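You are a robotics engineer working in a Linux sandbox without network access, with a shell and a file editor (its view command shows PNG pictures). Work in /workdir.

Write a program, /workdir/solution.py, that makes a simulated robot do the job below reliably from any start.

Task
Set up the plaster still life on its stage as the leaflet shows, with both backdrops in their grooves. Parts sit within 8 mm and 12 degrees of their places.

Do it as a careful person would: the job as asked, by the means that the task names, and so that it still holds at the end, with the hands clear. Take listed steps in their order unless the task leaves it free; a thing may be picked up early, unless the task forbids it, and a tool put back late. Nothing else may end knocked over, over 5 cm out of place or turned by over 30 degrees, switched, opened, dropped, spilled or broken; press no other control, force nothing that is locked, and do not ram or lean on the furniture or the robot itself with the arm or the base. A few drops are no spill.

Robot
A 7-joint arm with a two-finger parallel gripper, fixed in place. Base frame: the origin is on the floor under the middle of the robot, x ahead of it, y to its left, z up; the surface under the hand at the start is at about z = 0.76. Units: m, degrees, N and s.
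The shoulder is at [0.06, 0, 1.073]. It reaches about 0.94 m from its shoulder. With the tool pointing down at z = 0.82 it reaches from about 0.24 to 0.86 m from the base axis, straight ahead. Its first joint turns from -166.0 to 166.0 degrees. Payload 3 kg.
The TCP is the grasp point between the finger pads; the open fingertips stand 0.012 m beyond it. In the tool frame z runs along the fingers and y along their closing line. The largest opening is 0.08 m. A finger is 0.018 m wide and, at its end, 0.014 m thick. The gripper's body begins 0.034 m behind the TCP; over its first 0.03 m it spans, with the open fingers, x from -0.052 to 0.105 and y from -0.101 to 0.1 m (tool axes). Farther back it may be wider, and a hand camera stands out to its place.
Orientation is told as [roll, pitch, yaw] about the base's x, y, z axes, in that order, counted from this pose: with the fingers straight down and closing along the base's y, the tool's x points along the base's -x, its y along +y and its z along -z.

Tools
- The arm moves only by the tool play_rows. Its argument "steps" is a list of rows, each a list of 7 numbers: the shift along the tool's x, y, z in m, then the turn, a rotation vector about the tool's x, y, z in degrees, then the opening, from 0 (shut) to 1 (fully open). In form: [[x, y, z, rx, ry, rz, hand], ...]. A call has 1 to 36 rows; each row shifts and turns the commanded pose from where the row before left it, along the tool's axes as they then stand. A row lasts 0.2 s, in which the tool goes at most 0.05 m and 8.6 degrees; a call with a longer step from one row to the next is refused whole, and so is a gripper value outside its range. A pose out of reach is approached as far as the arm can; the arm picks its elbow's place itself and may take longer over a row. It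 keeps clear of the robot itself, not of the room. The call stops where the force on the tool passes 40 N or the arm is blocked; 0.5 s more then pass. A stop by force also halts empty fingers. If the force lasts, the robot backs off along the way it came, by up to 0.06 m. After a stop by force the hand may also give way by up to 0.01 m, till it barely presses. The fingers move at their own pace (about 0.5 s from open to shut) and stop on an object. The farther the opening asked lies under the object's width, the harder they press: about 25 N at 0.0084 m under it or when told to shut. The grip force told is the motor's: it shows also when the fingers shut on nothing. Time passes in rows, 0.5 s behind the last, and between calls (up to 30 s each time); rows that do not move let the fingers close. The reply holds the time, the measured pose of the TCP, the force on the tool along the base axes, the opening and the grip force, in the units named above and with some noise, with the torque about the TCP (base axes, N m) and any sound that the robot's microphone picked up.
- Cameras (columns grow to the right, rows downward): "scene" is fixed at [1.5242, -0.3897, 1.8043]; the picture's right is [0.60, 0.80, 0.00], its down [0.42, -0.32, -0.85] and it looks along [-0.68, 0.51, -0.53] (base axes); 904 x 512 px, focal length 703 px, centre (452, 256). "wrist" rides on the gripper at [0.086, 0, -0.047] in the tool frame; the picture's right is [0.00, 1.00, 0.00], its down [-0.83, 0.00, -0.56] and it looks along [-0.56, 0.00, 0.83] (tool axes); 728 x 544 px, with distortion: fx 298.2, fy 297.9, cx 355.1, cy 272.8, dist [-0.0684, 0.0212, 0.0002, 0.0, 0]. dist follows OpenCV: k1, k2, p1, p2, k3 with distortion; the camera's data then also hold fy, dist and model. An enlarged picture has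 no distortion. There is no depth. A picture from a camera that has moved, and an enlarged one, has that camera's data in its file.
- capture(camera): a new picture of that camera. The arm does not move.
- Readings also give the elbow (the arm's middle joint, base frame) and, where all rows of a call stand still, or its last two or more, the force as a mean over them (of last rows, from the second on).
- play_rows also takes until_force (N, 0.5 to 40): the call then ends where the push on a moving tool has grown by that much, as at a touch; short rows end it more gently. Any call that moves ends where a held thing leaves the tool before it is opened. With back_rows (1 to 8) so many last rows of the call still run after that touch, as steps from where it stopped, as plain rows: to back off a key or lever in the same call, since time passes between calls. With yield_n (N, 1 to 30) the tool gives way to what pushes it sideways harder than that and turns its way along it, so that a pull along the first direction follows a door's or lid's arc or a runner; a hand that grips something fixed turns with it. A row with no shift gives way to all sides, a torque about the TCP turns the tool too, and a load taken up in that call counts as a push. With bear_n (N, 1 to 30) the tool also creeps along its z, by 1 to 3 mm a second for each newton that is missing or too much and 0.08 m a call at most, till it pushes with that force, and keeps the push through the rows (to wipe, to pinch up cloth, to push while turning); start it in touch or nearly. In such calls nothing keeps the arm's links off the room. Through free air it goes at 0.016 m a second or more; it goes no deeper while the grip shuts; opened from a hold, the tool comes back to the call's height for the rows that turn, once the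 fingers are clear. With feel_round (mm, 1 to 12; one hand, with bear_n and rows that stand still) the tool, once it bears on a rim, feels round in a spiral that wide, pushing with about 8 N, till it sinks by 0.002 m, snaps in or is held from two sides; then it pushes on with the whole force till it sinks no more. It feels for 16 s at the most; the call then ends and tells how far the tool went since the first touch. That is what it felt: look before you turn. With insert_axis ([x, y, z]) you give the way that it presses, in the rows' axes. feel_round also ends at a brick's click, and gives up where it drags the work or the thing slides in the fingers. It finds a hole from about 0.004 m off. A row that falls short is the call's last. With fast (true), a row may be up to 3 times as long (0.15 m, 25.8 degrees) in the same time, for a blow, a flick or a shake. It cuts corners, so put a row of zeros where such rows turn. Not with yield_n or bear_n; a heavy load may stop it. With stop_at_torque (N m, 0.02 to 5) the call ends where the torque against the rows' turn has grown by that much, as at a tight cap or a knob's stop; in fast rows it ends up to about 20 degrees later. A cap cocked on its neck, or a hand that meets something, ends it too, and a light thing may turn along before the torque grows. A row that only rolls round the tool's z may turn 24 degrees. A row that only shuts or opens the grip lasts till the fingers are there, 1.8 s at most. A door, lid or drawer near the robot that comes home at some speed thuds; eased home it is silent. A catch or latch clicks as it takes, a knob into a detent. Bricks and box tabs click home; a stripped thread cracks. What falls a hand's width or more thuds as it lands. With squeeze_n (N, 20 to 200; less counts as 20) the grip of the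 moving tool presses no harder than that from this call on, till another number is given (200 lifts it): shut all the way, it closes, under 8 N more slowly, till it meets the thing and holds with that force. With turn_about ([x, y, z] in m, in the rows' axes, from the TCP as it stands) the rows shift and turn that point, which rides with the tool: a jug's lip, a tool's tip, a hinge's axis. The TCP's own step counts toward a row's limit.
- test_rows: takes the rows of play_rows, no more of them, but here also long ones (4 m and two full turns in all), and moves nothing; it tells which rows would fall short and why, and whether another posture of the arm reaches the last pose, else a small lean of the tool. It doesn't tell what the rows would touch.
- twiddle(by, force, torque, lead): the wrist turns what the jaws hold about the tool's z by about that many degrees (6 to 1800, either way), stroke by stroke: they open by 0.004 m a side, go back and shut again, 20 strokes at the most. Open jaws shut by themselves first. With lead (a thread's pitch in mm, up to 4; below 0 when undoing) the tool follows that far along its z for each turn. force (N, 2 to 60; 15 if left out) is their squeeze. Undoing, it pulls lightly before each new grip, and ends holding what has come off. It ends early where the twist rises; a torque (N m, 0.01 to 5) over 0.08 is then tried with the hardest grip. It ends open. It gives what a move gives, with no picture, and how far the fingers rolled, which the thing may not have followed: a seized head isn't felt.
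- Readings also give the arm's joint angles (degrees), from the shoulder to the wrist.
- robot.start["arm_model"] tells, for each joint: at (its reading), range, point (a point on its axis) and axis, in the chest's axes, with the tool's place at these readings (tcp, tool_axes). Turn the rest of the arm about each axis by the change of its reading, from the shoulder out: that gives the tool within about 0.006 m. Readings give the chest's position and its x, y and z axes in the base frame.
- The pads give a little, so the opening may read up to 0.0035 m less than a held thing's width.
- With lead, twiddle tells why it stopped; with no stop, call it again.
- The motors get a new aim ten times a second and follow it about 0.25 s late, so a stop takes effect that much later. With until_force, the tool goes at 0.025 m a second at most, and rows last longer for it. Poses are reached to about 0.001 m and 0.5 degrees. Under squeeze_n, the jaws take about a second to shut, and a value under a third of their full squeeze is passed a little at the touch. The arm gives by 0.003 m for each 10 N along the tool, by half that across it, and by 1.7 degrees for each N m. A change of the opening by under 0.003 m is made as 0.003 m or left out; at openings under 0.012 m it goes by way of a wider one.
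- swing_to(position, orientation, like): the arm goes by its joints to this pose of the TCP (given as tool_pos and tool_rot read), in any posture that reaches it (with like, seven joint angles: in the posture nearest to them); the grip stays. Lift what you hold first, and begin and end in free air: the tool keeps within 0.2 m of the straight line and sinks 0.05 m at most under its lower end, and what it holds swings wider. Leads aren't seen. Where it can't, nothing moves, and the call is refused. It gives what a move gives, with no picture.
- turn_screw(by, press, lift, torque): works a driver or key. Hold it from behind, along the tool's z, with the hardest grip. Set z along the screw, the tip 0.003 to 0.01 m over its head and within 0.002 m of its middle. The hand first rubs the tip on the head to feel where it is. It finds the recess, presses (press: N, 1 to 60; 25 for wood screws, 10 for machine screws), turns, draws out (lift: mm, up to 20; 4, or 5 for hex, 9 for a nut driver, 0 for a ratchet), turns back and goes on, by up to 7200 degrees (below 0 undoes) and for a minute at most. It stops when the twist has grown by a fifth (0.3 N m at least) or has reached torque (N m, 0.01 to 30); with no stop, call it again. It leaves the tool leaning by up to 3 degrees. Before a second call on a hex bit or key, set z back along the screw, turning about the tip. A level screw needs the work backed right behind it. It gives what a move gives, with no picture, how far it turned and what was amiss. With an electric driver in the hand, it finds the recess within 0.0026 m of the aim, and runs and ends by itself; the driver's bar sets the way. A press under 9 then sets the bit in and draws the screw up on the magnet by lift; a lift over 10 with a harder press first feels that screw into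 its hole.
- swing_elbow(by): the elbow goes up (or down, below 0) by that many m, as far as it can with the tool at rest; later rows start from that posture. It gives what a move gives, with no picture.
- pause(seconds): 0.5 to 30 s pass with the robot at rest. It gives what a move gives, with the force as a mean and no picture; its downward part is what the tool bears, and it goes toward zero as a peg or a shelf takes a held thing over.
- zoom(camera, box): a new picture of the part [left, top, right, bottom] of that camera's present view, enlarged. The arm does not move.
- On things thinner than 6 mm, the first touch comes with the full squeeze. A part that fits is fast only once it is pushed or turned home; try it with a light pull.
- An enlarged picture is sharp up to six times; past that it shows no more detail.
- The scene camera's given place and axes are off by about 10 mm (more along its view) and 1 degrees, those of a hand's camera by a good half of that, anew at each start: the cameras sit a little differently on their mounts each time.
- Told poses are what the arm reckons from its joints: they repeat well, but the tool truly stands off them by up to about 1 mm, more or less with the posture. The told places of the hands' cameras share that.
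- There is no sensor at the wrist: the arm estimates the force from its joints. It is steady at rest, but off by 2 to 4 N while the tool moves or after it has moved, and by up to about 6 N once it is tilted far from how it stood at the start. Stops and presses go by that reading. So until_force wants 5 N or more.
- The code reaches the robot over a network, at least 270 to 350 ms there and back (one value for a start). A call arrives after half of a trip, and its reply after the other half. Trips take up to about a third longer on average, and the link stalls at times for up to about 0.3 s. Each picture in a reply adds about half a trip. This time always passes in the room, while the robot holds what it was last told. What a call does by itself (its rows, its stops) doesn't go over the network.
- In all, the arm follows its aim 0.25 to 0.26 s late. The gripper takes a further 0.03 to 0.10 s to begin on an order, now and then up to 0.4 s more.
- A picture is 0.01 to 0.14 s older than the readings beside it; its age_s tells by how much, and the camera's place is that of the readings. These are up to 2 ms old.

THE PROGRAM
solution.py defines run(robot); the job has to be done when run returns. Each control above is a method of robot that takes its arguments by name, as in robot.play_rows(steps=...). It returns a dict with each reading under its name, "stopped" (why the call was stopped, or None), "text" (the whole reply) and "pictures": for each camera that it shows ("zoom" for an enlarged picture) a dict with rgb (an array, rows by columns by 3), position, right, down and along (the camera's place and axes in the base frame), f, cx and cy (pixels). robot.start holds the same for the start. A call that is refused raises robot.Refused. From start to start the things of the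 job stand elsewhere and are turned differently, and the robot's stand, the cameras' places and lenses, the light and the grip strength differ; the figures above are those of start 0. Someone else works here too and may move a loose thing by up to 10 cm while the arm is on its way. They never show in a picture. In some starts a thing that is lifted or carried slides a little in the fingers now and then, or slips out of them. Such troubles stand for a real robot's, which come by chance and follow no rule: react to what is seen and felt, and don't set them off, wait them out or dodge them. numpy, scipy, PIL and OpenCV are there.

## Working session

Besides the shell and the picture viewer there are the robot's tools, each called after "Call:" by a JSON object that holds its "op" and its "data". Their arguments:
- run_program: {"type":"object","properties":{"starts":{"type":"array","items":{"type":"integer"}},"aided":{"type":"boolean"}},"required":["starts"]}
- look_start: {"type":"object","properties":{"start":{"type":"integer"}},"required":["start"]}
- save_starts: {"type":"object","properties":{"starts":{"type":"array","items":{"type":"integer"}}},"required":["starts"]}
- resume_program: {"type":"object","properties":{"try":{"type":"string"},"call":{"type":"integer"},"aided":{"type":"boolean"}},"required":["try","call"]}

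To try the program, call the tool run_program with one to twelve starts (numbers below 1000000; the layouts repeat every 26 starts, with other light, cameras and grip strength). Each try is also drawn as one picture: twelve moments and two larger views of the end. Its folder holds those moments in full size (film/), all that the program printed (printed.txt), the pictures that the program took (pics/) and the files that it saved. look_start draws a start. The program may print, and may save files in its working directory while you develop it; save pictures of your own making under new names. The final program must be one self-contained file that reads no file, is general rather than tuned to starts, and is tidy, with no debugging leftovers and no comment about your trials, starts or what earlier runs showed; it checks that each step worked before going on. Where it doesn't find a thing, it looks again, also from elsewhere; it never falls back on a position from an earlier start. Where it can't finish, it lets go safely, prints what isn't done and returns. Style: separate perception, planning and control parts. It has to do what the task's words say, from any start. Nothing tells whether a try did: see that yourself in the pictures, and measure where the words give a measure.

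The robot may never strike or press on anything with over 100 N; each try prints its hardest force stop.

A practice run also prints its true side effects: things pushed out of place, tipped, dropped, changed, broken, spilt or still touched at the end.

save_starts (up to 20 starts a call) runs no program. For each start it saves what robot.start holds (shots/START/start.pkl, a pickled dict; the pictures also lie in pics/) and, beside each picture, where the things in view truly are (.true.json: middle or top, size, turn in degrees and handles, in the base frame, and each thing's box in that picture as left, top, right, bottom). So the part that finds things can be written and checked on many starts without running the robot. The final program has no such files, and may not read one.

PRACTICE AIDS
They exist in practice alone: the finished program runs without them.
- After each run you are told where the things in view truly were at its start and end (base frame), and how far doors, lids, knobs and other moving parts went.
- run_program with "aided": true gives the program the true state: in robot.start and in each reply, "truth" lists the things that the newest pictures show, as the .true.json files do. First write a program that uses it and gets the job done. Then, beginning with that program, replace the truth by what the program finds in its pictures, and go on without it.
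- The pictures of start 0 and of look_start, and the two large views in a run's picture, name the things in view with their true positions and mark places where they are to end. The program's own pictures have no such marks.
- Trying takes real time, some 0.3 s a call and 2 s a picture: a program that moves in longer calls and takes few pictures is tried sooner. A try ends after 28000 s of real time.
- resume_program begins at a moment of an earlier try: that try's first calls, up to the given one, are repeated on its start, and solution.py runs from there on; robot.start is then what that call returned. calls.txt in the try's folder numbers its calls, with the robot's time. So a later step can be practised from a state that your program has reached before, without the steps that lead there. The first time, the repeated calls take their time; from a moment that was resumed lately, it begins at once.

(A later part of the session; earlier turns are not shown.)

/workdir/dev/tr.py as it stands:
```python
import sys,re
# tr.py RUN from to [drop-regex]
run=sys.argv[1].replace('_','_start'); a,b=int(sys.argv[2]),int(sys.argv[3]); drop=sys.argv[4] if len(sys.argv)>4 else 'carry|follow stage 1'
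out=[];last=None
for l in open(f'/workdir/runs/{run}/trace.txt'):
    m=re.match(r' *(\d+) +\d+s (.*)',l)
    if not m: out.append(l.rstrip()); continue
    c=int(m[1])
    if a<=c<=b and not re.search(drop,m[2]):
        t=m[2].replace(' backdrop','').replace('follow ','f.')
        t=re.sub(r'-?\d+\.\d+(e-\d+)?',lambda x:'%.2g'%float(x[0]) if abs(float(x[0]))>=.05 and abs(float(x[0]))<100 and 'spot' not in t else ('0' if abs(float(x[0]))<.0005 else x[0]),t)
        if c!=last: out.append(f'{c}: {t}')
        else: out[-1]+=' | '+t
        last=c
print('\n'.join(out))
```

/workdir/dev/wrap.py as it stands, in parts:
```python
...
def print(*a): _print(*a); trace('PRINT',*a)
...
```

Call:
{"op": "run_program", "data": {"starts": [1,13,14,28,29,30,31,32,33,34,44,45], "aided": true}}

```text
start 1: the program ran to its end; ended at 1294 s after 412 calls; force stops 0; side effects: sl stage on the floor; sl back on the floor; picture: runs/023_start1/film.png
truly, at the start (base frame, m): still-life stage middle [0.523, 0.591, 0.769], turned -146.0 degrees; wide backdrop middle [0.144, 0.664, 0.834], turned -3.0 degrees; narrow backdrop middle [0.265, 0.62, 0.834], turned -3.0 degrees; plaster cube middle [0.135, 0.464, 0.791], turned 93.0 degrees; plaster tube middle [-0.047, 0.582, 0.78], turned 92.0 degrees; plaster cone middle [-0.053, 0.525, 0.771], turned 28.0 degrees; plaster ball middle [0.251, 0.525, 0.798], turned -122.0 degrees; plaster prism middle [0.105, 0.545, 0.802], turned 128.0 degrees
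truly, at the end (base frame, m): still-life stage middle [0.553, 0.352, 0.012], turned 150.0 degrees; wide backdrop middle [0.619, 0.193, 0.002], turned -36.0 degrees; narrow backdrop middle [0.263, 0.618, 0.834], turned -2.0 degrees; plaster cube middle [0.135, 0.463, 0.791], turned 90.0 degrees; plaster tube middle [-0.047, 0.582, 0.78], turned 92.0 degrees; plaster cone middle [-0.053, 0.525, 0.771], turned 28.0 degrees; plaster ball middle [0.25, 0.524, 0.798], turned -122.0 degrees; plaster prism middle [0.105, 0.543, 0.802], turned 128.0 degrees
truly, parts that move: sharpener crank turns from 0 (shut) to 360 (open) degrees: 0 at the start, 0 to 0 on the way, 0 at the end; plain ear cup turns from 0 (shut) to 95 (open) degrees: 0 at the start, 0 to 0 on the way, 0 at the end; keyed ear cup turns from 0 (shut) to 95 (open) degrees: 0 at the start, 0 to 0 on the way, 0 at the end; eraser case lid turns from 0 (shut) to 120 (open) degrees: -0 at the start, -0 to -0 on the way, -0 at the end; headphones power key slides from 0 (shut) to 1 (open) mm: -0 at the start, -0 to -0 on the way, -0 at the end
Setback: the arm was stopped: stopped in row 10: the force on the tool changed by as much as was asked; the commanded pose now lies on the row's line, as far along as the tool got.
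Setback: the wide backdrop did not go into its groove.
Setback: the wide backdrop did not go into its groove.
Setback: the wide backdrop did not go into its groove.
Setback: the wide backdrop did not go into its groove.
Gave up: the stage was not found.
Not done: narrow backdrop, cube, tube, cone, ball, prism.

start 13: the program ran to its end; ended at 660 s after 254 calls; force stops 0; side effects: none; picture: runs/023_start13/film.png
truly, at the start (base frame, m): still-life stage middle [0.554, 0.593, 0.769], turned -7.0 degrees; wide backdrop middle [0.175, 0.677, 0.834], turned 1.0 degrees; narrow backdrop middle [0.299, 0.64, 0.834], turned 1.0 degrees; plaster cube middle [0.307, 0.57, 0.8], turned 169.0 degrees; plaster tube middle [0.117, 0.635, 0.81], turned -169.0 degrees; plaster cone middle [0.099, 0.568, 0.816], turned -30.0 degrees; plaster ball middle [0.378, 0.538, 0.798], turned -176.0 degrees; plaster prism middle [0.338, 0.693, 0.802], turned 148.0 degrees
truly, at the end (base frame, m): still-life stage middle [0.554, 0.592, 0.769], turned -7.0 degrees; wide backdrop middle [0.571, 0.668, 0.836], turned -7.0 degrees; narrow backdrop middle [0.443, 0.606, 0.836], turned -97.0 degrees; plaster cube middle [0.509, 0.62, 0.802], turned -157.0 degrees; plaster tube middle [0.62, 0.613, 0.812], turned -163.0 degrees; plaster cone middle [0.51, 0.622, 0.866], turned -61.0 degrees; plaster ball middle [0.62, 0.613, 0.864], turned -154.0 degrees; plaster prism middle [0.562, 0.546, 0.804], turned 173.0 degrees
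truly, parts that move: sharpener crank turns from 0 (shut) to 360 (open) degrees: 0 at the start, 0 to 0 on the way, 0 at the end; eraser case lid turns from 0 (shut) to 120 (open) degrees: -0 at the start, -0 to -0 on the way, -0 at the end; plain ear cup turns from 0 (shut) to 95 (open) degrees: 0 at the start, 0 to 0 on the way, 0 at the end; keyed ear cup turns from 0 (shut) to 95 (open) degrees: 0 at the start, 0 to 0 on the way, 0 at the end
The still life is set up.

start 14: the program ran to its end; ended at 1517 s after 525 calls; force stops 0; side effects: none; picture: runs/023_start14/film.png
truly, at the start (base frame, m): still-life stage middle [0.511, 0.542, 0.769], turned -177.0 degrees; wide backdrop middle [0.098, 0.606, 0.834], turned 2.0 degrees; narrow backdrop middle [0.222, 0.572, 0.834], turned 2.0 degrees; plaster cube middle [0.215, 0.444, 0.8], turned -94.0 degrees; plaster tube middle [0.123, 0.452, 0.81], turned 109.0 degrees; plaster cone middle [0.19, 0.514, 0.816], turned -168.0 degrees; plaster ball middle [0.259, 0.521, 0.798], turned 27.0 degrees; plaster prism middle [0.281, 0.624, 0.802], turned -120.0 degrees; cast board middle [0.145, 0.531, 0.768], turned 2.0 degrees
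truly, at the end (base frame, m): still-life stage middle [0.511, 0.542, 0.769], turned -177.0 degrees; wide backdrop middle [-0.024, 0.652, 0.774], turned -21.0 degrees; narrow backdrop middle [0.222, 0.572, 0.834], turned 2.0 degrees; plaster cube middle [0.215, 0.444, 0.8], turned -94.0 degrees; plaster tube middle [0.123, 0.451, 0.81], turned 109.0 degrees; plaster cone middle [0.19, 0.513, 0.816], turned -168.0 degrees; plaster ball middle [0.259, 0.521, 0.798], turned 27.0 degrees; plaster prism middle [0.281, 0.624, 0.802], turned -120.0 degrees; cast board middle [0.145, 0.531, 0.768], turned 2.0 degrees; still-life leaflet middle [0.268, 0.79, 0.893], turned 0.0 degrees; sharpener crank middle [-0.087, 0.8, 0.811], turned to 0.0 degrees (shut 0.0, open 360.0)
truly, parts that move: sharpener crank turns from 0 (shut) to 360 (open) degrees: 0 at the start, 0 to 0 on the way, 0 at the end; eraser case lid turns from 0 (shut) to 120 (open) degrees: -0 at the start, -0 to -0 on the way, -0 at the end; plain ear cup turns from 0 (shut) to 95 (open) degrees: 0 at the start, 0 to 0 on the way, 0 at the end; headphones power key slides from 0 (shut) to 1 (open) mm: -0 at the start, -0 to -0 on the way, -0 at the end; keyed ear cup turns from 0 (shut) to 95 (open) degrees: 0 at the start, 0 to 0 on the way, 0 at the end
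Setback: the arm was stopped: stopped in row 9: the held thing left the tool; the commanded pose is now the measured one.
Setback: there is no way to move the wide backdrop.
Setback: there is no way to move the wide backdrop.
Setback: there is no way to move the wide backdrop.
Setback: there is no way to move the wide backdrop.
Setback: there is no way to move the wide backdrop.
Setback: there is no way to move the wide backdrop.
Setback: there is no way to move the wide backdrop.
Setback: there is no way to move the wide backdrop.
Setback: there is no way to move the wide backdrop.
Setback: there is no way to move the wide backdrop.
Setback: there is no way to move the wide backdrop.
Setback: there is no way to move the wide backdrop.
Setback: there is no way to move the wide backdrop.
Setback: there is no way to move the wide backdrop.
Not done: wide backdrop, narrow backdrop, cube, tube, cone, ball, prism.

start 28: the program ran to its end; ended at 709 s after 265 calls; force stops 0; side effects: none; picture: runs/023_start28/film.png
truly, at the start (base frame, m): still-life stage middle [0.44, 0.637, 0.769], turned -89.0 degrees; wide backdrop middle [-0.057, 0.733, 0.834], turned -4.0 degrees; narrow backdrop middle [0.063, 0.688, 0.834], turned -4.0 degrees; plaster cube middle [-0.013, 0.533, 0.792], turned -103.0 degrees; plaster tube middle [0.128, 0.736, 0.81], turned 69.0 degrees; plaster cone middle [-0.049, 0.67, 0.816], turned 169.0 degrees; plaster ball middle [0.1, 0.599, 0.795], turned -4.0 degrees; plaster prism middle [-0.156, 0.67, 0.802], turned 96.0 degrees
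truly, at the end (base frame, m): still-life stage middle [0.42, 0.631, 0.769], turned -89.0 degrees; wide backdrop middle [0.497, 0.625, 0.836], turned -89.0 degrees; narrow backdrop middle [0.418, 0.736, 0.836], turned 1.0 degrees; plaster cube middle [0.44, 0.68, 0.802], turned 31.0 degrees; plaster tube middle [0.45, 0.57, 0.812], turned 42.0 degrees; plaster cone middle [0.441, 0.681, 0.866], turned 126.0 degrees; plaster ball middle [0.45, 0.57, 0.864], turned -52.0 degrees; plaster prism middle [0.375, 0.618, 0.804], turned 31.0 degrees
truly, parts that move: sharpener crank turns from 0 (shut) to 360 (open) degrees: 0 at the start, 0 to 0 on the way, 0 at the end; plain ear cup turns from 0 (shut) to 95 (open) degrees: 0 at the start, 0 to 0 on the way, 0 at the end; keyed ear cup turns from 0 (shut) to 95 (open) degrees: 0 at the start, 0 to 0 on the way, 0 at the end; eraser case lid turns from 0 (shut) to 120 (open) degrees: -0 at the start, -0 to -0 on the way, -0 at the end; headphones power key slides from 0 (shut) to 1 (open) mm: -0 at the start, -0 to -0 on the way, -0 at the end
The still life is set up.

start 29: the program ran to its end; ended at 735 s after 288 calls; force stops 0; side effects: none; picture: runs/023_start29/film.png
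truly, at the start (base frame, m): still-life stage middle [0.517, 0.643, 0.769], turned 11.0 degrees; wide backdrop middle [0.123, 0.704, 0.834], turned -5.0 degrees; narrow backdrop middle [0.242, 0.656, 0.834], turned -5.0 degrees; plaster cube middle [0.117, 0.575, 0.8], turned -5.0 degrees; plaster tube middle [-0.044, 0.664, 0.78], turned -95.0 degrees; plaster cone middle [0.032, 0.55, 0.816], turned -129.0 degrees; plaster ball middle [0.384, 0.583, 0.782], turned -154.0 degrees; plaster prism middle [0.187, 0.543, 0.802], turned -125.0 degrees
truly, at the end (base frame, m): still-life stage middle [0.516, 0.642, 0.769], turned 11.0 degrees; wide backdrop middle [0.51, 0.713, 0.836], turned 11.0 degrees; narrow backdrop middle [0.407, 0.619, 0.836], turned 101.0 degrees; plaster cube middle [0.466, 0.654, 0.802], turned 42.0 degrees; plaster tube middle [0.572, 0.683, 0.812], turned -174.0 degrees; plaster cone middle [0.466, 0.656, 0.866], turned -163.0 degrees; plaster ball middle [0.572, 0.683, 0.864], turned 126.0 degrees; plaster prism middle [0.54, 0.602, 0.804], turned 11.0 degrees; still-life leaflet middle [0.268, 0.89, 0.893], turned 0.0 degrees; cast board middle [0.161, 0.624, 0.768], turned -5.0 degrees; eraser case lid middle [0.52, 0.997, 0.787], turned to -0.0 degrees (shut 0.0, open 120.0)
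truly, parts that move: sharpener crank turns from 0 (shut) to 360 (open) degrees: 0 at the start, 0 to 0 on the way, 0 at the end; eraser case lid turns from 0 (shut) to 120 (open) degrees: -0 at the start, -0 to -0 on the way, -0 at the end; plain ear cup turns from 0 (shut) to 95 (open) degrees: 0 at the start, 0 to 0 on the way, 0 at the end; headphones power key slides from 0 (shut) to 1 (open) mm: -0 at the start, -0 to -0 on the way, -0 at the end; keyed ear cup turns from 0 (shut) to 95 (open) degrees: 0 at the start, 0 to 0 on the way, 0 at the end
The still life is set up.

start 30: the program ran to its end; ended at 819 s after 313 calls; force stops 0; side effects: none; picture: runs/023_start30/film.png
truly, at the start (base frame, m): still-life stage middle [0.404, 0.604, 0.769], turned -173.0 degrees; wide backdrop middle [-0.026, 0.698, 0.834], turned 0.0 degrees; narrow backdrop middle [0.097, 0.66, 0.834], turned 0.0 degrees; plaster cube middle [-0.022, 0.538, 0.8], turned -4.0 degrees; plaster tube middle [0.212, 0.485, 0.78], turned 41.0 degrees; plaster cone middle [0.108, 0.491, 0.805], turned -177.0 degrees; plaster ball middle [0.25, 0.614, 0.782], turned 84.0 degrees; plaster prism middle [-0.198, 0.521, 0.781], turned -71.0 degrees; cast board middle [0.019, 0.622, 0.768], turned 0.0 degrees
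truly, at the end (base frame, m): still-life stage middle [0.403, 0.601, 0.769], turned -175.0 degrees; wide backdrop middle [0.402, 0.53, 0.836], turned 5.0 degrees; narrow backdrop middle [0.51, 0.611, 0.836], turned 96.0 degrees; plaster cube middle [0.453, 0.582, 0.802], turned 35.0 degrees; plaster tube middle [0.345, 0.566, 0.812], turned 70.0 degrees; plaster cone middle [0.452, 0.583, 0.866], turned 134.0 degrees; plaster ball middle [0.345, 0.566, 0.864], turned -171.0 degrees; plaster prism middle [0.388, 0.645, 0.804], turned 66.0 degrees; plain ear cup middle [0.651, 0.83, 0.801], turned to 0.0 degrees (shut 0.0, open 95.0); folding headphones middle [0.638, 0.868, 0.784], turned 0.0 degrees; headphones power key middle [0.639, 0.902, 0.831], slid to -0.0 (shut 0.0, open 0.001)
truly, parts that move: sharpener crank turns from 0 (shut) to 360 (open) degrees: 0 at the start, 0 to 0 on the way, 0 at the end; eraser case lid turns from 0 (shut) to 120 (open) degrees: -0 at the start, -0 to -0 on the way, -0 at the end; plain ear cup turns from 0 (shut) to 95 (open) degrees: 0 at the start, 0 to 0 on the way, 0 at the end; headphones power key slides from 0 (shut) to 1 (open) mm: -0 at the start, -0 to -0 on the way, -0 at the end; keyed ear cup turns from 0 (shut) to 95 (open) degrees: 0 at the start, 0 to 0 on the way, 0 at the end
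The still life is set up.

start 31: the program ran to its end; ended at 804 s after 300 calls; force stops 0; side effects: none; picture: runs/023_start31/film.png
truly, at the start (base frame, m): still-life stage middle [0.577, 0.605, 0.769], turned 175.0 degrees; wide backdrop middle [0.175, 0.681, 0.834], turned 0.0 degrees; narrow backdrop middle [0.298, 0.643, 0.834], turned 0.0 degrees; plaster cube middle [0.18, 0.553, 0.8], turned 0.0 degrees; plaster tube middle [0.072, 0.627, 0.81], turned 86.0 degrees; plaster cone middle [0.087, 0.553, 0.816], turned -33.0 degrees; plaster ball middle [0.325, 0.545, 0.798], turned -92.0 degrees; plaster prism middle [0.25, 0.532, 0.802], turned -119.0 degrees; cast board middle [0.22, 0.605, 0.768], turned 0.0 degrees
truly, at the end (base frame, m): still-life stage middle [0.537, 0.58, 0.769], turned 175.0 degrees; wide backdrop middle [0.521, 0.503, 0.836], turned -5.0 degrees; narrow backdrop middle [0.648, 0.569, 0.836], turned 85.0 degrees; plaster cube middle [0.583, 0.554, 0.802], turned -155.0 degrees; plaster tube middle [0.474, 0.552, 0.812], turned 91.0 degrees; plaster cone middle [0.582, 0.555, 0.866], turned -83.0 degrees; plaster ball middle [0.474, 0.552, 0.864], turned -27.0 degrees; plaster prism middle [0.528, 0.627, 0.804], turned -126.0 degrees
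truly, parts that move: sharpener crank turns from 0 (shut) to 360 (open) degrees: 0 at the start, 0 to 0 on the way, 0 at the end; plain ear cup turns from 0 (shut) to 95 (open) degrees: 0 at the start, 0 to 0 on the way, 0 at the end; keyed ear cup turns from 0 (shut) to 95 (open) degrees: 0 at the start, 0 to 0 on the way, 0 at the end; eraser case lid turns from 0 (shut) to 120 (open) degrees: -0 at the start, -0 to -0 on the way, -0 at the end
Setback: the arm was stopped: stopped in row 27: the held thing left the tool; the commanded pose is now the measured one.
Setback: the arm was stopped: stopped in row 12: the held thing left the tool; the commanded pose is now the measured one.
The still life is set up.

start 32: the program ran to its end; ended at 848 s after 316 calls; force stops 0; side effects: none; picture: runs/023_start32/film.png
truly, at the start (base frame, m): still-life stage middle [0.636, 0.064, 0.769], turned -129.0 degrees; wide backdrop middle [0.446, 0.404, 0.834], turned -46.0 degrees; narrow backdrop middle [0.505, 0.29, 0.834], turned -46.0 degrees; plaster cube middle [0.4, 0.328, 0.8], turned -128.0 degrees; plaster tube middle [0.349, 0.412, 0.81], turned -46.0 degrees; plaster cone middle [0.287, 0.379, 0.816], turned 71.0 degrees; plaster ball middle [0.45, 0.256, 0.798], turned 123.0 degrees; plaster prism middle [0.334, 0.191, 0.781], turned 135.0 degrees; cast board middle [0.423, 0.319, 0.768], turned -46.0 degrees; still-life leaflet middle [0.642, 0.405, 0.893], turned -45.0 degrees
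truly, at the end (base frame, m): still-life stage middle [0.639, 0.065, 0.769], turned -130.0 degrees; wide backdrop middle [0.691, 0.012, 0.836], turned -130.0 degrees; narrow backdrop middle [0.707, 0.148, 0.836], turned -39.0 degrees; plaster cube middle [0.686, 0.087, 0.802], turned 171.0 degrees; plaster tube middle [0.623, -0.004, 0.812], turned 125.0 degrees; plaster cone middle [0.686, 0.088, 0.866], turned 24.0 degrees; plaster ball middle [0.623, -0.004, 0.864], turned 134.0 degrees; plaster prism middle [0.597, 0.083, 0.804], turned -69.0 degrees; cast board middle [0.422, 0.318, 0.768], turned -46.0 degrees; still-life leaflet middle [0.642, 0.405, 0.893], turned -45.0 degrees
truly, parts that move: sharpener crank turns from 0 (shut) to 360 (open) degrees: 0 at the start, 0 to 0 on the way, 0 at the end; plain ear cup turns from 0 (shut) to 95 (open) degrees: 0 at the start, 0 to 0 on the way, 0 at the end; keyed ear cup turns from 0 (shut) to 95 (open) degrees: 0 at the start, 0 to 0 on the way, 0 at the end; eraser case lid turns from 0 (shut) to 120 (open) degrees: -0 at the start, -0 to -0 on the way, -0 at the end
Setback: the arm was stopped: stopped in row 13: the held thing left the tool; the commanded pose is now the measured one.
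The still life is set up.

start 33: the program ran to its end; ended at 926 s after 322 calls; force stops 0; side effects: none; picture: runs/023_start33/film.png
truly, at the start (base frame, m): still-life stage middle [0.54, 0.624, 0.769], turned 9.0 degrees; wide backdrop middle [0.124, 0.689, 0.834], turned -4.0 degrees; narrow backdrop middle [0.244, 0.642, 0.834], turned -4.0 degrees; plaster cube middle [0.059, 0.631, 0.8], turned 113.0 degrees; plaster tube middle [0.312, 0.724, 0.796], turned 68.0 degrees; plaster cone middle [0.008, 0.494, 0.806], turned 100.0 degrees; plaster ball middle [0.274, 0.54, 0.798], turned -91.0 degrees; plaster prism middle [0.193, 0.528, 0.802], turned 60.0 degrees; cast board middle [0.163, 0.609, 0.768], turned -4.0 degrees
truly, at the end (base frame, m): still-life stage middle [0.539, 0.623, 0.769], turned 10.0 degrees; wide backdrop middle [0.534, 0.701, 0.836], turned 10.0 degrees; narrow backdrop middle [0.429, 0.605, 0.836], turned -80.0 degrees; plaster cube middle [0.489, 0.636, 0.802], turned 130.0 degrees; plaster tube middle [0.354, 0.711, 0.781], turned -112.0 degrees; plaster cone middle [0.008, 0.494, 0.806], turned 100.0 degrees; plaster ball middle [0.273, 0.54, 0.798], turned -91.0 degrees; plaster prism middle [0.193, 0.528, 0.802], turned 60.0 degrees; still-life leaflet middle [0.268, 0.84, 0.893], turned 0.0 degrees; cast board middle [0.163, 0.609, 0.768], turned -4.0 degrees; eraser case lid middle [0.52, 0.947, 0.787], turned to -0.0 degrees (shut 0.0, open 120.0); eraser case middle [0.52, 0.95, 0.773], turned 0.0 degrees; white block eraser middle [0.43, 1.075, 0.77], turned 6.0 degrees; folding headphones middle [0.788, 0.868, 0.784], turned 0.0 degrees
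truly, parts that move: eraser case lid turns from 0 (shut) to 120 (open) degrees: -0 at the start, -0 to -0 on the way, -0 at the end; sharpener crank turns from 0 (shut) to 360 (open) degrees: 0 at the start, 0 to 0 on the way, 0 at the end; plain ear cup turns from 0 (shut) to 95 (open) degrees: 0 at the start, 0 to 0 on the way, 0 at the end; keyed ear cup turns from 0 (shut) to 95 (open) degrees: 0 at the start, 0 to 0 on the way, 0 at the end
Setback: the arm was stopped: stopped in row 23: the held thing left the tool; the commanded pose is now the measured one.
Setback: there is no way to move the tube.
Setback: there is no way to move the tube.
Setback: there is no way to move the tube.
Setback: there is no way to move the tube.
Setback: there is no way to move the tube.
Setback: there is no way to move the tube.
Setback: there is no way to move the tube.
Setback: there is no way to move the tube.
Setback: there is no way to move the tube.
Setback: there is no way to move the tube.
Setback: there is no way to move the tube.
Setback: there is no way to move the tube.
Setback: there is no way to move the tube.
Setback: there is no way to move the tube.
Not done: tube, cone, ball, prism.

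start 34: the program ran to its end; ended at 654 s after 255 calls; force stops 0; side effects: none; picture: runs/023_start34/film.png
truly, at the start (base frame, m): still-life stage middle [0.711, 0.097, 0.769], turned -51.0 degrees; wide backdrop middle [0.452, 0.48, 0.834], turned -45.0 degrees; narrow backdrop middle [0.512, 0.365, 0.834], turned -45.0 degrees; plaster cube middle [0.407, 0.332, 0.8], turned 116.0 degrees; plaster tube middle [0.385, 0.459, 0.81], turned 152.0 degrees; plaster cone middle [0.26, 0.386, 0.805], turned -167.0 degrees; plaster ball middle [0.488, 0.266, 0.798], turned 150.0 degrees; plaster prism middle [0.434, 0.168, 0.781], turned 136.0 degrees
truly, at the end (base frame, m): still-life stage middle [0.709, 0.097, 0.769], turned -50.0 degrees; wide backdrop middle [0.773, 0.141, 0.836], turned -50.0 degrees; narrow backdrop middle [0.64, 0.179, 0.836], turned -140.0 degrees; plaster cube middle [0.695, 0.147, 0.802], turned 70.0 degrees; plaster tube middle [0.77, 0.067, 0.812], turned 36.0 degrees; plaster cone middle [0.693, 0.146, 0.866], turned 140.0 degrees; plaster ball middle [0.77, 0.067, 0.864], turned 111.0 degrees; plaster prism middle [0.682, 0.058, 0.804], turned 130.0 degrees
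truly, parts that move: plain ear cup turns from 0 (shut) to 95 (open) degrees: 0 at the start, 0 to 0 on the way, 0 at the end; eraser case lid turns from 0 (shut) to 120 (open) degrees: -0 at the start, -0 to -0 on the way, -0 at the end; sharpener crank turns from 0 (shut) to 360 (open) degrees: 0 at the start, 0 to 0 on the way, 0 at the end; keyed ear cup turns from 0 (shut) to 95 (open) degrees: 0 at the start, 0 to 0 on the way, 0 at the end; headphones power key slides from 0 (shut) to 1 (open) mm: -0 at the start, -0 to -0 on the way, -0 at the end
The still life is set up.

start 44: the program ran to its end; ended at 753 s after 270 calls; force stops 0; side effects: none; picture: runs/023_start44/film.png
truly, at the start (base frame, m): still-life stage middle [0.48, 0.685, 0.769], turned -167.0 degrees; wide backdrop middle [0.082, 0.764, 0.834], turned 6.0 degrees; narrow backdrop middle [0.208, 0.739, 0.834], turned 6.0 degrees; plaster cube middle [0.141, 0.638, 0.8], turned 105.0 degrees; plaster tube middle [0.035, 0.687, 0.81], turned -1.0 degrees; plaster cone middle [0.021, 0.597, 0.816], turned -84.0 degrees; plaster ball middle [0.29, 0.681, 0.798], turned -173.0 degrees; plaster prism middle [0.101, 0.707, 0.802], turned 24.0 degrees
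truly, at the end (base frame, m): still-life stage middle [0.467, 0.654, 0.769], turned -168.0 degrees; wide backdrop middle [0.475, 0.58, 0.836], turned 13.0 degrees; narrow backdrop middle [0.569, 0.676, 0.836], turned 102.0 degrees; plaster cube middle [0.519, 0.644, 0.802], turned 43.0 degrees; plaster tube middle [0.412, 0.612, 0.812], turned 36.0 degrees; plaster cone middle [0.519, 0.644, 0.866], turned -137.0 degrees; plaster ball middle [0.412, 0.612, 0.864], turned -130.0 degrees; plaster prism middle [0.445, 0.695, 0.804], turned -107.0 degrees; cast board middle [0.134, 0.693, 0.768], turned 6.0 degrees; still-life leaflet middle [0.218, 0.94, 0.893], turned 0.0 degrees
truly, parts that move: sharpener crank turns from 0 (shut) to 360 (open) degrees: 0 at the start, 0 to 0 on the way, 0 at the end; eraser case lid turns from 0 (shut) to 120 (open) degrees: -0 at the start, -0 to -0 on the way, -0 at the end; plain ear cup turns from 0 (shut) to 95 (open) degrees: 0 at the start, 0 to 0 on the way, 0 at the end; keyed ear cup turns from 0 (shut) to 95 (open) degrees: 0 at the start, 0 to 0 on the way, 0 at the end
The still life is set up.

start 45: the program ran to its end; ended at 853 s after 306 calls; force stops 0; side effects: none; picture: runs/023_start45/film.png
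truly, at the start (base frame, m): still-life stage middle [0.653, 0.541, 0.769], turned 14.0 degrees; wide backdrop middle [0.219, 0.644, 0.834], turned 2.0 degrees; narrow backdrop middle [0.343, 0.609, 0.834], turned 2.0 degrees; plaster cube middle [0.227, 0.579, 0.8], turned -102.0 degrees; plaster tube middle [0.148, 0.578, 0.81], turned 2.0 degrees; plaster cone middle [0.207, 0.4, 0.771], turned 12.0 degrees; plaster ball middle [0.134, 0.402, 0.782], turned 8.0 degrees; plaster prism middle [0.302, 0.487, 0.802], turned 20.0 degrees; cast board middle [0.266, 0.569, 0.768], turned 2.0 degrees
truly, at the end (base frame, m): still-life stage middle [0.655, 0.494, 0.769], turned 16.0 degrees; wide backdrop middle [0.642, 0.571, 0.836], turned 16.0 degrees; narrow backdrop middle [0.548, 0.463, 0.836], turned -74.0 degrees; plaster cube middle [0.604, 0.503, 0.802], turned -134.0 degrees; plaster tube middle [0.708, 0.538, 0.812], turned -152.0 degrees; plaster cone middle [0.604, 0.502, 0.866], turned 128.0 degrees; plaster ball middle [0.708, 0.538, 0.864], turned 21.0 degrees; plaster prism middle [0.68, 0.454, 0.804], turned 76.0 degrees; plain ear cup middle [0.851, 0.78, 0.801], turned to 0.0 degrees (shut 0.0, open 95.0)
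truly, parts that move: plain ear cup turns from 0 (shut) to 95 (open) degrees: 0 at the start, 0 to 0 on the way, 0 at the end; sharpener crank turns from 0 (shut) to 360 (open) degrees: 0 at the start, 0 to 0 on the way, 0 at the end; eraser case lid turns from 0 (shut) to 120 (open) degrees: -0 at the start, -0 to -0 on the way, -0 at the end; keyed ear cup turns from 0 (shut) to 95 (open) degrees: 0 at the start, 0 to 0 on the way, 0 at the end; headphones power key slides from 0 (shut) to 1 (open) mm: -0 at the start, -0 to -0 on the way, -0 at the end
The still life is set up.
```

```bash
cd /workdir/dev; python tr.py 023_1 0 260 'carry' | cut -c1-260
```

```text
4: overview stage 0.54 | overview 0.46 0.28
15: calibration 0.78 5 [-0.9,-2.3,-3.7]
23: f.stage 4 1.8 [0.88,-0.82,0.] 0.0109 | f.board 4 1.5 [0.18,-0.75,0.] 0.24 | seat wide [0.54,0.41,0.34,0.38] [0.76,0.67,0.] | f.wide 4 1.5 [-0.,0.,-0.] 0 | seat narrow [0.63,0.37,0.37,0.35] [0.69,0.28,0.] | f.narrow 4 1.8 [0.,0.,-0.] 0 | spot ball 0.729 [0.
26: f.stage 1 2.2 [-1.6,1.5,0.] 0.29
27: PRINT Setback: the arm was stopped: stopped in row 10: the force on the tool changed by as much 
35: f.stage 3 0 [38,-13,0.] 1.6
39: search stage 0.59 [87,18] | f.stage 2 1.8 [-0.076,0.02,0.] 0.0122 | f.board 3 2.1 [-0.52,1.3,0.] 0.053 | f.ball 3 1.8 [-0.36,0.13,1.3] 0 | STEP wide | wish [-0.073,-0.082,0.] | stage push 19 [23,-60,0.] 30 53
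42: f.stage 1 2.3 [0.6,-1,0.] 0.17
49: search stage 0.66 [16.,-43] | f.stage 2 1.9 [-0.056,0.04,0.] 0.00872 | stage push 17 [9.2,-63,0.] 30 54
51: f.stage 1 2.5 [-0.38,-0.28,0.] 0.14
58: search stage 0.66 [7.6,-46] | f.stage 2 1.9 [0.033,-0.14,0.] 0.025 | stage push 20 [5.,-64,0.] 30 68
60: f.stage 1 2.5 [-0.056,-0.22,0.] 0.16
67: search stage 0.66 [2.2,-48] | f.stage 2 1.9 [-0.009,-0.097,0.] 0.00542 | stage push 11 [-62,0.1,0.] 30 54
69: f.stage 1 2.3 [-0.66,0.86,0.] 0.54
76: search stage 0.55 [-45,-3.6] | f.stage 2 1.6 [0.054,-0.16,0.] 0.0418
81: f.board 2 1.8 [0.31,-1.2,0.] 0.087 | seat wide [0.45,0.4,0.32,0.38] [0.49,0.34,0.] | f.wide 2 1.3 [-0.,0.,0.] 0 | f.prism 2 1.5 [0.073,-0.51,0.028] 0.31 | plan wide True 0.23 [63.,0.,43.] 0 99 0
84: f.board 1 2.1 [-0.099,-0.74,0.] 0.14
89: grip wide 0.0038 0.004 [-2.3,0.3,1.5]
93: f.stage 1 2.4 [1.3,-0.46,0.] 0.33
95: f.stage 1 2.2 [-0.057,0.83,0.] 0.26
97: beside -1.6 False
100: f.stage 1 2.2 [0.046,-0.032,0.] 0.00806
102: beside -2.5 False
105: f.stage 1 2.2 [-0.42,0.002,0.] 0.00724
107: beside -3.2 False
110: f.stage 1 2.2 [0.34,-0.14,0.] 0.0315
112: beside -1.8 False
115: f.stage 1 2.2 [-0.27,0.066,0.] 0.0104
117: beside -2.3 False
118: PRINT Setback: the wide did not go into its groove.
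122: f.board 1 1.3 [0.33,-0.85,0.] 0.094
124: f.board 1 2.2 [0.13,0.72,0.] 0.14
126: beside 11 True
130: dip 0.92 -0.1 [0.7,-0.4,0.7]
132: dip 0.25 -5.2 [1.,1.5,-0.6]
134: down [-0.53,0.22,1] [1.8,2.2,0.5]
144: f.stage 3 1.5 [-0.91,-1.1,0.] 0.71 | STEP wide
148: f.board 2 1.6 [-1.1,0.12,0.] 0.073 | seat wide [0.51,0.32,0.34,0.38] [0.1,3.1,0.] | f.wide 2 1.4 [-0.,0.,0.] 0 | f.ball 2 1.5 [0.18,-0.96,-1.4] 0 | f.prism 2 1.6 [0.094,-0.23,-0.21] 0.48 | plan wide True 0.23 [63.,0.,43.] 0 1e+02 0
151: f.board 1 2 [0.29,-0.77,0.] 0.16
156: grip wide 0.0038 0.004 [-1.7,1.1,0.2]
160: f.stage 1 2.3 [1,0.032,0.] 0.41
162: f.stage 1 2.2 [0.21,0.79,0.] 0.37
164: beside -3.5 False
167: f.stage 1 2.2 [0.18,0.19,0.] 0.037
169: beside -3.3 False
172: f.stage 1 2.2 [-0.14,-0.25,0.] 0.0252
174: beside -3.4 False
177: f.stage 1 2.2 [0.11,-0.006,0.] 0.0416
179: beside -2.4 False
182: f.stage 1 2.2 [-0.27,-0.081,0.] 0.065
184: beside -2.8 False
185: PRINT Setback: the wide did not go into its groove.
189: f.board 1 1.9 [0.28,-0.82,0.] 0.11
191: f.board 1 2.1 [0.14,0.86,0.] 0.13
193: beside 11 True
197: dip 0.45 0.2 [-0.6,-1.3,2.2]
199: dip 0.49 -5.5 [-0.5,1.,-0.4]
201: down [0.051,0.63,0.9] [-1.7,1.5,0.2]
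211: f.stage 3 1.5 [-1,-0.71,0.] 0.75 | STEP wide
215: f.board 2 1.6 [-0.74,0.036,0.] 0.0117 | seat wide [0.52,0.3,0.33,0.39] [-1.1,4.,0.] | f.wide 2 1.5 [-0.,0.,0.] 0 | f.ball 2 1.4 [-0.1,0.078,-0.003] 0 | f.prism 2 1.6 [-0.19,-0.006,-0.23] 0.57 | plan wide True 0.23 [63.,0.,43.] 0 100 0
218: f.board 1 1.2 [0.21,-1.1,0.] 0.054
223: grip wide 0.0038 0.004 [-2.7,2.6,1.8]
227: f.stage 1 2.4 [0.98,0.014,0.] 0.43
229: f.stage 1 2.2 [-0.11,0.85,0.] 0.28
231: beside -2.2 False
234: f.stage 1 2.2 [0.17,0.031,0.] 0.0149
236: beside -3 False
239: f.stage 1 2.2 [-0.007,-0.12,0.] 0.0036
241: beside -2.4 False
244: f.stage 1 2.2 [0.16,0.03,0.] 0.00567
246: beside -2.6 False
249: f.stage 1 2.2 [-0.2,0.13,0.] 0.0185
251: beside -2.5 False
252: PRINT Setback: the wide did not go into its groove.
256: f.board 1 1.2 [0.28,-0.48,0.] 0.11
258: f.board 1 2.2 [-0.15,0.72,0.] 0.0284
260: beside 12 True
```

View /workdir/runs/023_start1/film.png

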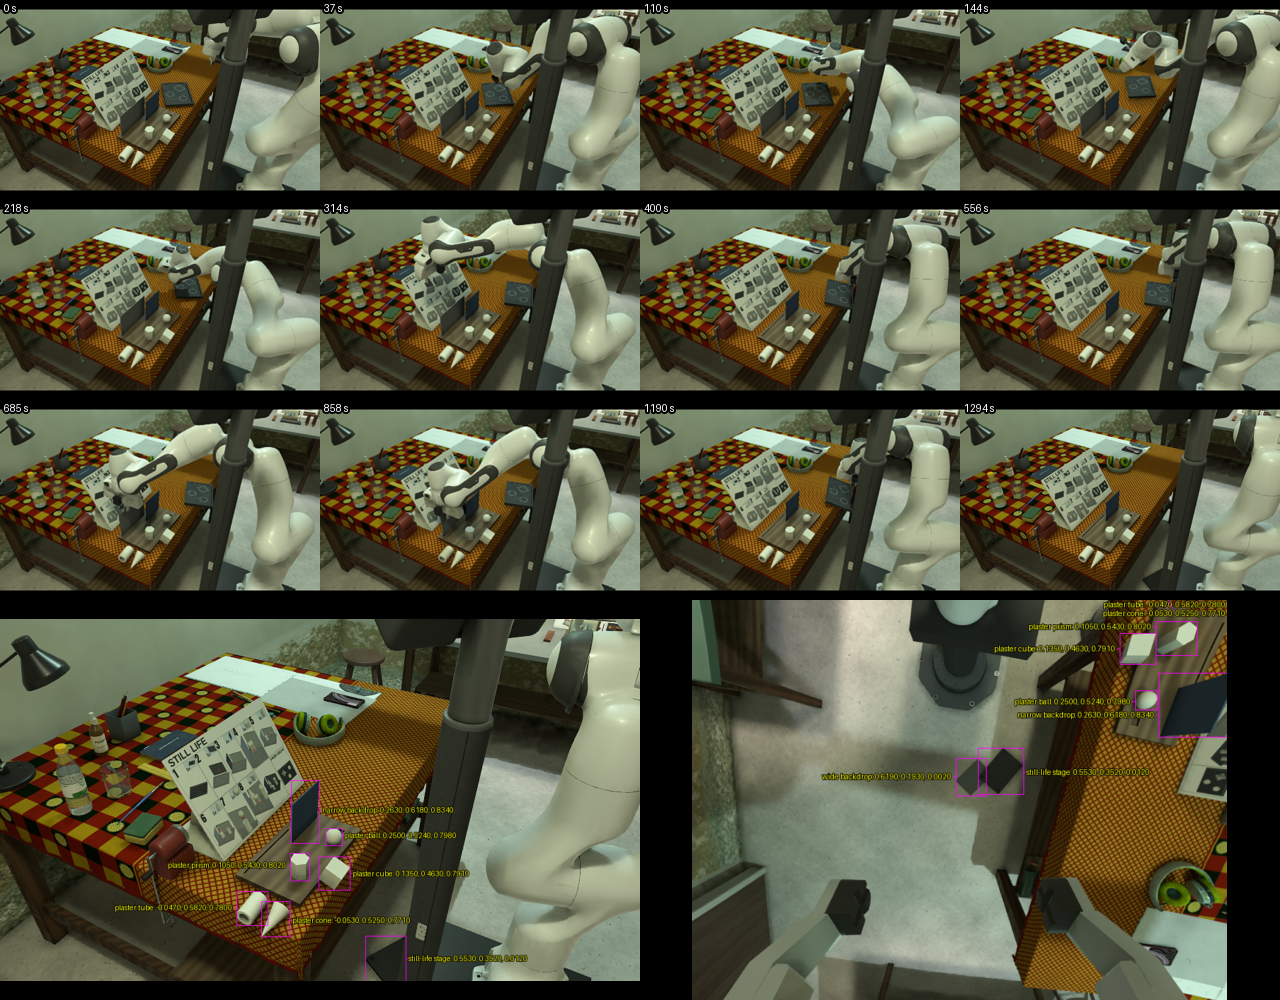

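```bash
cd /workdir/dev; python tr.py 023_14 24 110 'carry' | cut -c1-300; echo; python tr.py 023_33 150 260 'carry' | cut -c1-300; for s in 1 13 14 28 29 30 31 32 33 34 44 45; do python - <<EOF
import numpy as np,re
q=np.array([eval(re.search(r'\[.*?\]',l)[0]) for l in open('/workdir/runs/023_start$s/joints.txt')]); print($s,'q3',q[:,2].min(),q[:,2].max(),'q5',q[:,4].min(),q[:,4].max(), 'q2',q[:,1].min(),q[:,1].max())
EOF
done
```

```text
27: search board 0.41 [0.055,-0.32] | f.board 2 1.5 [-0.011,-0.061,0.] 0.05 | seat wide [0.56,0.41,0.41,0.44] [1.1,0.9,0.] | f.wide 4 1.6 [0.,0.,-0.] 0 | seat narrow [0.69,0.39,0.37,0.39] [0.5,1,0.] | f.narrow 4 2 [-0.,0.,-0.] 0 | spot prism 0.646 [0.281,0.624,0.801] | spot ball 0.635 [0.259,0.521,0
32: f.board 2 0 [0.3,-9.,0.] 0.0268
36: search board 0.39 [0.7,1.5] | f.board 2 1.4 [-0.02,-0.35,0.] 0.092 | seat wide [0.64,0.45,0.44,0.42] [-0.62,0.14,0.] | f.wide 2 1.8 [0.,0.,0.] 0 | f.tube 2 1.4 [-0.78,-0.63,0.31] 0.39 | f.prism 2 1.4 [-0.42,-1.1,0.78] 0.96 | plan wide True 0.23 [63.,0.,43.] 0 115 0
39: f.board 1 2.3 [-0.6,-2.,0.] 0.0243
44: grip wide 0.0038 0.004 [0.5,2.5,-0.7]
46: STOP stopped in row 9: the held thing left the tool; the commanded pose is now the measured one | PRINT Setback: the arm was stopped: stopped in row 9: the held thing left the tool; the commande
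55: f.board 3 1.3 [0.8,1.7,0.] 0.0117 | seat wide [0.037,0.038,0.039,0.053] [-3.6,3.6,12.] | f.wide 3 0 [-3.7,3.8,-0.] 0.39 | seat narrow [0.66,0.39,0.39,0.37] [0.21,0.19,0.] | f.narrow 3 1.9 [-0.,0.,0.] 0 | seat wide [0.037,0.038,0.039,0.053] [-3.6,3.6,12.] | loose wide [np.float64(0), np.float64(0
61: f.board 3 1.3 [-1.4,-1.1,0.] 0.00423 | seat wide [0.05,0.044,0.057,0.051] [-1.3,2.9,0.] | f.wide 3 0 [0.,0.3,-12.] 0.16 | seat narrow [0.68,0.37,0.4,0.46] [0.15,0.066,0.] | f.narrow 3 1.9 [-0.,0.,0.] 0 | seat wide [0.05,0.044,0.057,0.051] [-1.3,2.9,0.] | loose wide [np.float64(0), np.float64(0.1
67: f.stage 3 2 [-0.6,1.8,0.] 0.00621 | f.board 3 1.7 [-0.1,2.6,0.] 0.0351 | seat wide [0.18,0.18,0.2,0.28] [-0.2,4.5,12.] | loose wide [np.float64(0.12), np.float64(0)] ([0.51,0.46,0.85],90) | f.cube 3 1.5 [1.1,0.1,3.4] 1.1 | f.ball 3 1.7 [0.8,-0.2,3.1] 0 | f.prism 3 1.4 [0.2,0.,2.6] 1.5
73: f.board 3 1.5 [0.2,-2.5,0.] 0.0296 | seat wide [0.046,0.032,0.027,0.043] [-1.1,-2.1,0.] | f.wide 3 0 [0.,0.3,-12.] 0.16 | seat narrow [0.6,0.34,0.34,0.34] [0.47,0.43,0.] | f.narrow 3 1.7 [-0.,-0.,0.] 0 | seat wide [0.046,0.032,0.027,0.043] [-1.1,-2.1,0.] | loose wide [np.float64(0), np.float64(0
79: f.stage 3 2.2 [0.73,-1.1,0.] 0.027 | f.board 3 2 [0.4,1.5,0.] 0.0265 | seat narrow [0.7,0.46,0.46,0.42] [0.38,0.21,0.] | f.narrow 3 2 [0.,-0.,0.] 0 | loose wide [np.float64(0)] ([0.47,0.54,0.89],72) | f.cube 3 1.7 [-0.16,0.12,0.96] 0.45 | f.tube 3 1.8 [-0.13,-0.21,0.9] 0.5 | f.cone 3 1.3 [-1.4,-
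86: f.stage 3 1.7 [-1.8,0.4,0.] 0.19 | f.board 3 1 [-1.1,0.,0.] 0.079 | seat wide [0.078,0.074,0.096,0.12] [-3.2,6.6,12.] | f.wide 3 0 [-3.3,6.8,0.] 0.0185 | seat narrow [0.72,0.35,0.35,0.48] [-0.078,-0.1,0.] | f.narrow 3 2.1 [-0.,0.,0.] 0 | seat wide [0.078,0.074,0.096,0.12] [-3.2,6.6,12.] | loose 
92: f.board 3 1.1 [1.8,-1.7,0.] 0.087 | seat wide [0.033,0.037,0.073,0.12] [-0.7,4.4,12.] | f.wide 3 0 [-0.8,4.7,0.] 0.23 | seat wide [0.033,0.037,0.073,0.12] [-0.7,4.4,12.] | loose wide [np.float64(0), np.float64(0.46)] ([-0.024,0.65,0.77],7.8) | f.tube 3 1.6 [0.43,0.36,-1.1] 0.82
96: f.wide 2 1 [-1.2,-0.33,-0.85] 0.26
100: f.wide 2 1 [0.32,-0.11,0.81] 0.17 | hindrance wide None | PRINT Setback: there is no way to move the wide.
106: f.stage 3 1.9 [3.2,-0.3,0.] 0.44 | f.board 3 1.3 [0.1,2.1,0.] 0.0432 | f.wide 3 1.7 [1.5,1.6,0.3] 1.1 | seat narrow [0.65,0.39,0.37,0.44] [-0.5,-0.28,0.] | f.narrow 3 1.9 [-0.,-0.,-0.] 0 | f.cube 3 1.5 [0.85,0.26,0.48] 0.41 | f.tube 3 1.6 [-0.004,-0.78,0.35] 0.81 | f.cone 3 1.1 [-0.27,-0.021,0.
110: f.wide 2 0.63 [-1.7,-1.8,-0.6] 1.2

152: f.board 1 2.3 [-0.6,0.21,0.] 0.25
154: f.board 1 2.4 [0.66,0.85,0.] 0.39
158: set down [-0.017,-0.29,0.17] [0.7,-0.7,-0.4] True
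165: f.board 2 2 [-0.31,-0.97,0.] 0.15 | f.tube 2 1.4 [7.1,4.7,-4.] 13 | placed tube (0.00943,13) | STEP tube
169: f.board 2 1.9 [0.043,0.039,0.] 0.051 | f.tube 2 1.4 [-0.053,-0.18,0.52] 0.0258 | plan tube True 2.2 [0.,0.,18.] 30 83 0
172: f.tube 1 1.8 [0.53,0.68,0.] 0.00217
177: grip tube 0.0409 0.042 [0.6,-2.6,-1.9]
179: STOP stopped in row 23: the held thing left the tool; the commanded pose is now the measured on | PRINT Setback: the arm was stopped: stopped in row 23: the held thing left the tool; the command
188: f.board 3 1.8 [0.1,-0.34,0.] 0.065 | seat narrow [0.6,0.35,0.3,0.47] [1.,3.3,0.] | f.narrow 3 1.7 [0.,0.,0.] 0 | f.tube 3 0 [6.8,11,-2.4] 9.3 | f.cone 3 1.7 [-1.4,-1.2,-2.3] 2.5 | f.ball 3 1.9 [0.18,0.92,-0.32] 0 | f.prism 3 1.6 [-0.32,-0.024,-0.052] 0.41 | spot tube 0.664 [0.354,0.711,0.781] |
192: f.tube 2 1.8 [-0.21,-0.38,0.31] 0.18 | hindrance tube None | PRINT Setback: there is no way to move the tube.
198: f.board 3 1.8 [0.003,-0.15,0.] 0.0114 | seat narrow [0.63,0.37,0.33,0.43] [0.9,2.9,0.] | f.narrow 3 1.8 [0.,0.,0.] 0 | f.tube 3 1.7 [0.73,0.28,-0.89] 0.16 | f.cone 3 1.4 [0.51,-0.42,-0.25] 1.5 | f.ball 3 2 [0.16,0.09,0.013] 0 | f.prism 3 1.5 [0.18,-0.1,-0.37] 0.28 | STEP tube
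202: f.tube 2 1.9 [-0.81,-0.21,1.3] 0.051 | hindrance tube None | PRINT Setback: there is no way to move the tube.
208: f.stage 3 1.7 [-0.17,-0.21,0.] 0.15 | f.board 3 2 [-0.41,-0.47,0.] 0.00335 | seat wide [0.6,0.43,0.41,0.43] [-0.3,3.6,0.] | f.wide 3 1.7 [0.,0.,0.] 0 | seat narrow [0.78,0.33,0.35,0.4] [0.4,3.9,0.] | f.narrow 3 2.2 [0.,-0.,0.] 0 | f.cube 3 2.2 [-0.04,-0.12,0.] 0.14 | f.tube 3 1.6 [-0.22,-0.36,-
212: f.tube 2 1.6 [0.44,0.59,-0.16] 0.14 | hindrance tube None | PRINT Setback: there is no way to move the tube.
218: f.stage 3 1.7 [0.3,0.079,0.] 0.0323 | f.board 3 1.9 [0.1,-0.021,0.] 0.0266 | seat wide [0.62,0.4,0.38,0.44] [-0.1,3.7,0.] | f.wide 3 1.8 [0.,0.,0.] 0 | seat narrow [0.77,0.35,0.36,0.42] [0.5,4.,0.] | f.narrow 3 2.2 [-0.,0.,0.] 0 | f.cube 3 2.3 [-0.07,0.022,0.] 0.0146 | f.tube 3 1.6 [-0.34,-0.44
222: f.tube 2 1.6 [0.35,0.21,0.31] 0.22 | hindrance tube None | PRINT Setback: there is no way to move the tube.
228: f.stage 3 1.7 [-0.12,-0.087,0.] 0.043 | f.board 3 1.9 [-0.11,-0.046,0.] 0.0365 | seat wide [0.61,0.43,0.38,0.45] [-0.2,3.7,0.] | f.wide 3 1.7 [0.,0.,0.] 0 | seat narrow [0.77,0.33,0.37,0.41] [0.4,3.9,0.] | f.narrow 3 2.2 [0.,0.,0.] 0 | f.cube 3 2.3 [-0.007,-0.052,0.] 0.086 | f.tube 3 1.7 [-0.42
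232: f.tube 2 1.6 [0.39,0.33,0.46] 0.29 | hindrance tube None | PRINT Setback: there is no way to move the tube.
238: f.stage 3 1.7 [0.18,-0.043,0.] 0.000963 | f.board 3 1.9 [0.23,-0.075,0.] 0.0146 | seat wide [0.59,0.42,0.41,0.44] [-0.1,3.4,0.] | f.wide 3 1.7 [-0.,0.,0.] 0 | seat narrow [0.77,0.32,0.33,0.41] [0.4,3.9,0.] | f.narrow 3 2.2 [-0.,0.,0.] 0 | f.cube 3 2.3 [-0.026,0.08,0.] 0.078 | f.tube 3 1.6 [-0.1
242: f.tube 2 1.6 [0.26,0.24,0.13] 0.066 | hindrance tube None | PRINT Setback: there is no way to move the tube.
248: f.stage 3 1.7 [-0.13,0.053,0.] 0.0295 | f.board 3 1.9 [-0.18,0.073,0.] 0.00884 | seat wide [0.61,0.41,0.38,0.43] [-0.1,3.5,0.] | f.wide 3 1.7 [0.,0.,0.] 0 | seat narrow [0.77,0.34,0.38,0.41] [0.5,4.,0.] | f.narrow 3 2.2 [-0.,0.,0.] 0 | f.cube 3 2.2 [0.065,-0.092,0.] 0.00395 | f.tube 3 1.6 [-0.5
252: f.tube 2 1.6 [0.4,0.22,0.8] 0.22 | hindrance tube None | PRINT Setback: there is no way to move the tube.
258: f.stage 3 1.6 [-0.34,0.21,0.] 0.14 | f.board 3 1.7 [-0.2,0.43,0.] 0.11 | seat wide [0.66,0.36,0.3,0.41] [0.4,3.7,0.] | f.wide 3 1.9 [-0.,0.,0.] 0 | seat narrow [0.83,0.45,0.45,0.44] [0.5,3.9,0.] | f.narrow 3 2.4 [0.,0.,0.] 0 | f.cube 3 2.3 [0.13,0.045,0.] 0.16 | f.tube 3 1.6 [-0.48,-0.22,-0.61]
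1 q3 -12 44 q5 -92 90 q2 -37 76
13 q3 -45 38 q5 -88 89 q2 -18 60
14 q3 -14 85 q5 -93 96 q2 -29 74
28 q3 -29 25 q5 -91 94 q2 -18 69
29 q3 -19 31 q5 -90 92 q2 -7 65
30 q3 -23 148 q5 -90 125 q2 -66 59
31 q3 -27 33 q5 -85 88 q2 -14 79
32 q3 -89 31 q5 -101 84 q2 -38 50
33 q3 -19 56 q5 -88 89 q2 -27 62
34 q3 -41 37 q5 -142 118 q2 -28 43
44 q3 -9 41 q5 -89 92 q2 -23 81
45 q3 -23 65 q5 -88 147 q2 -17 87
```

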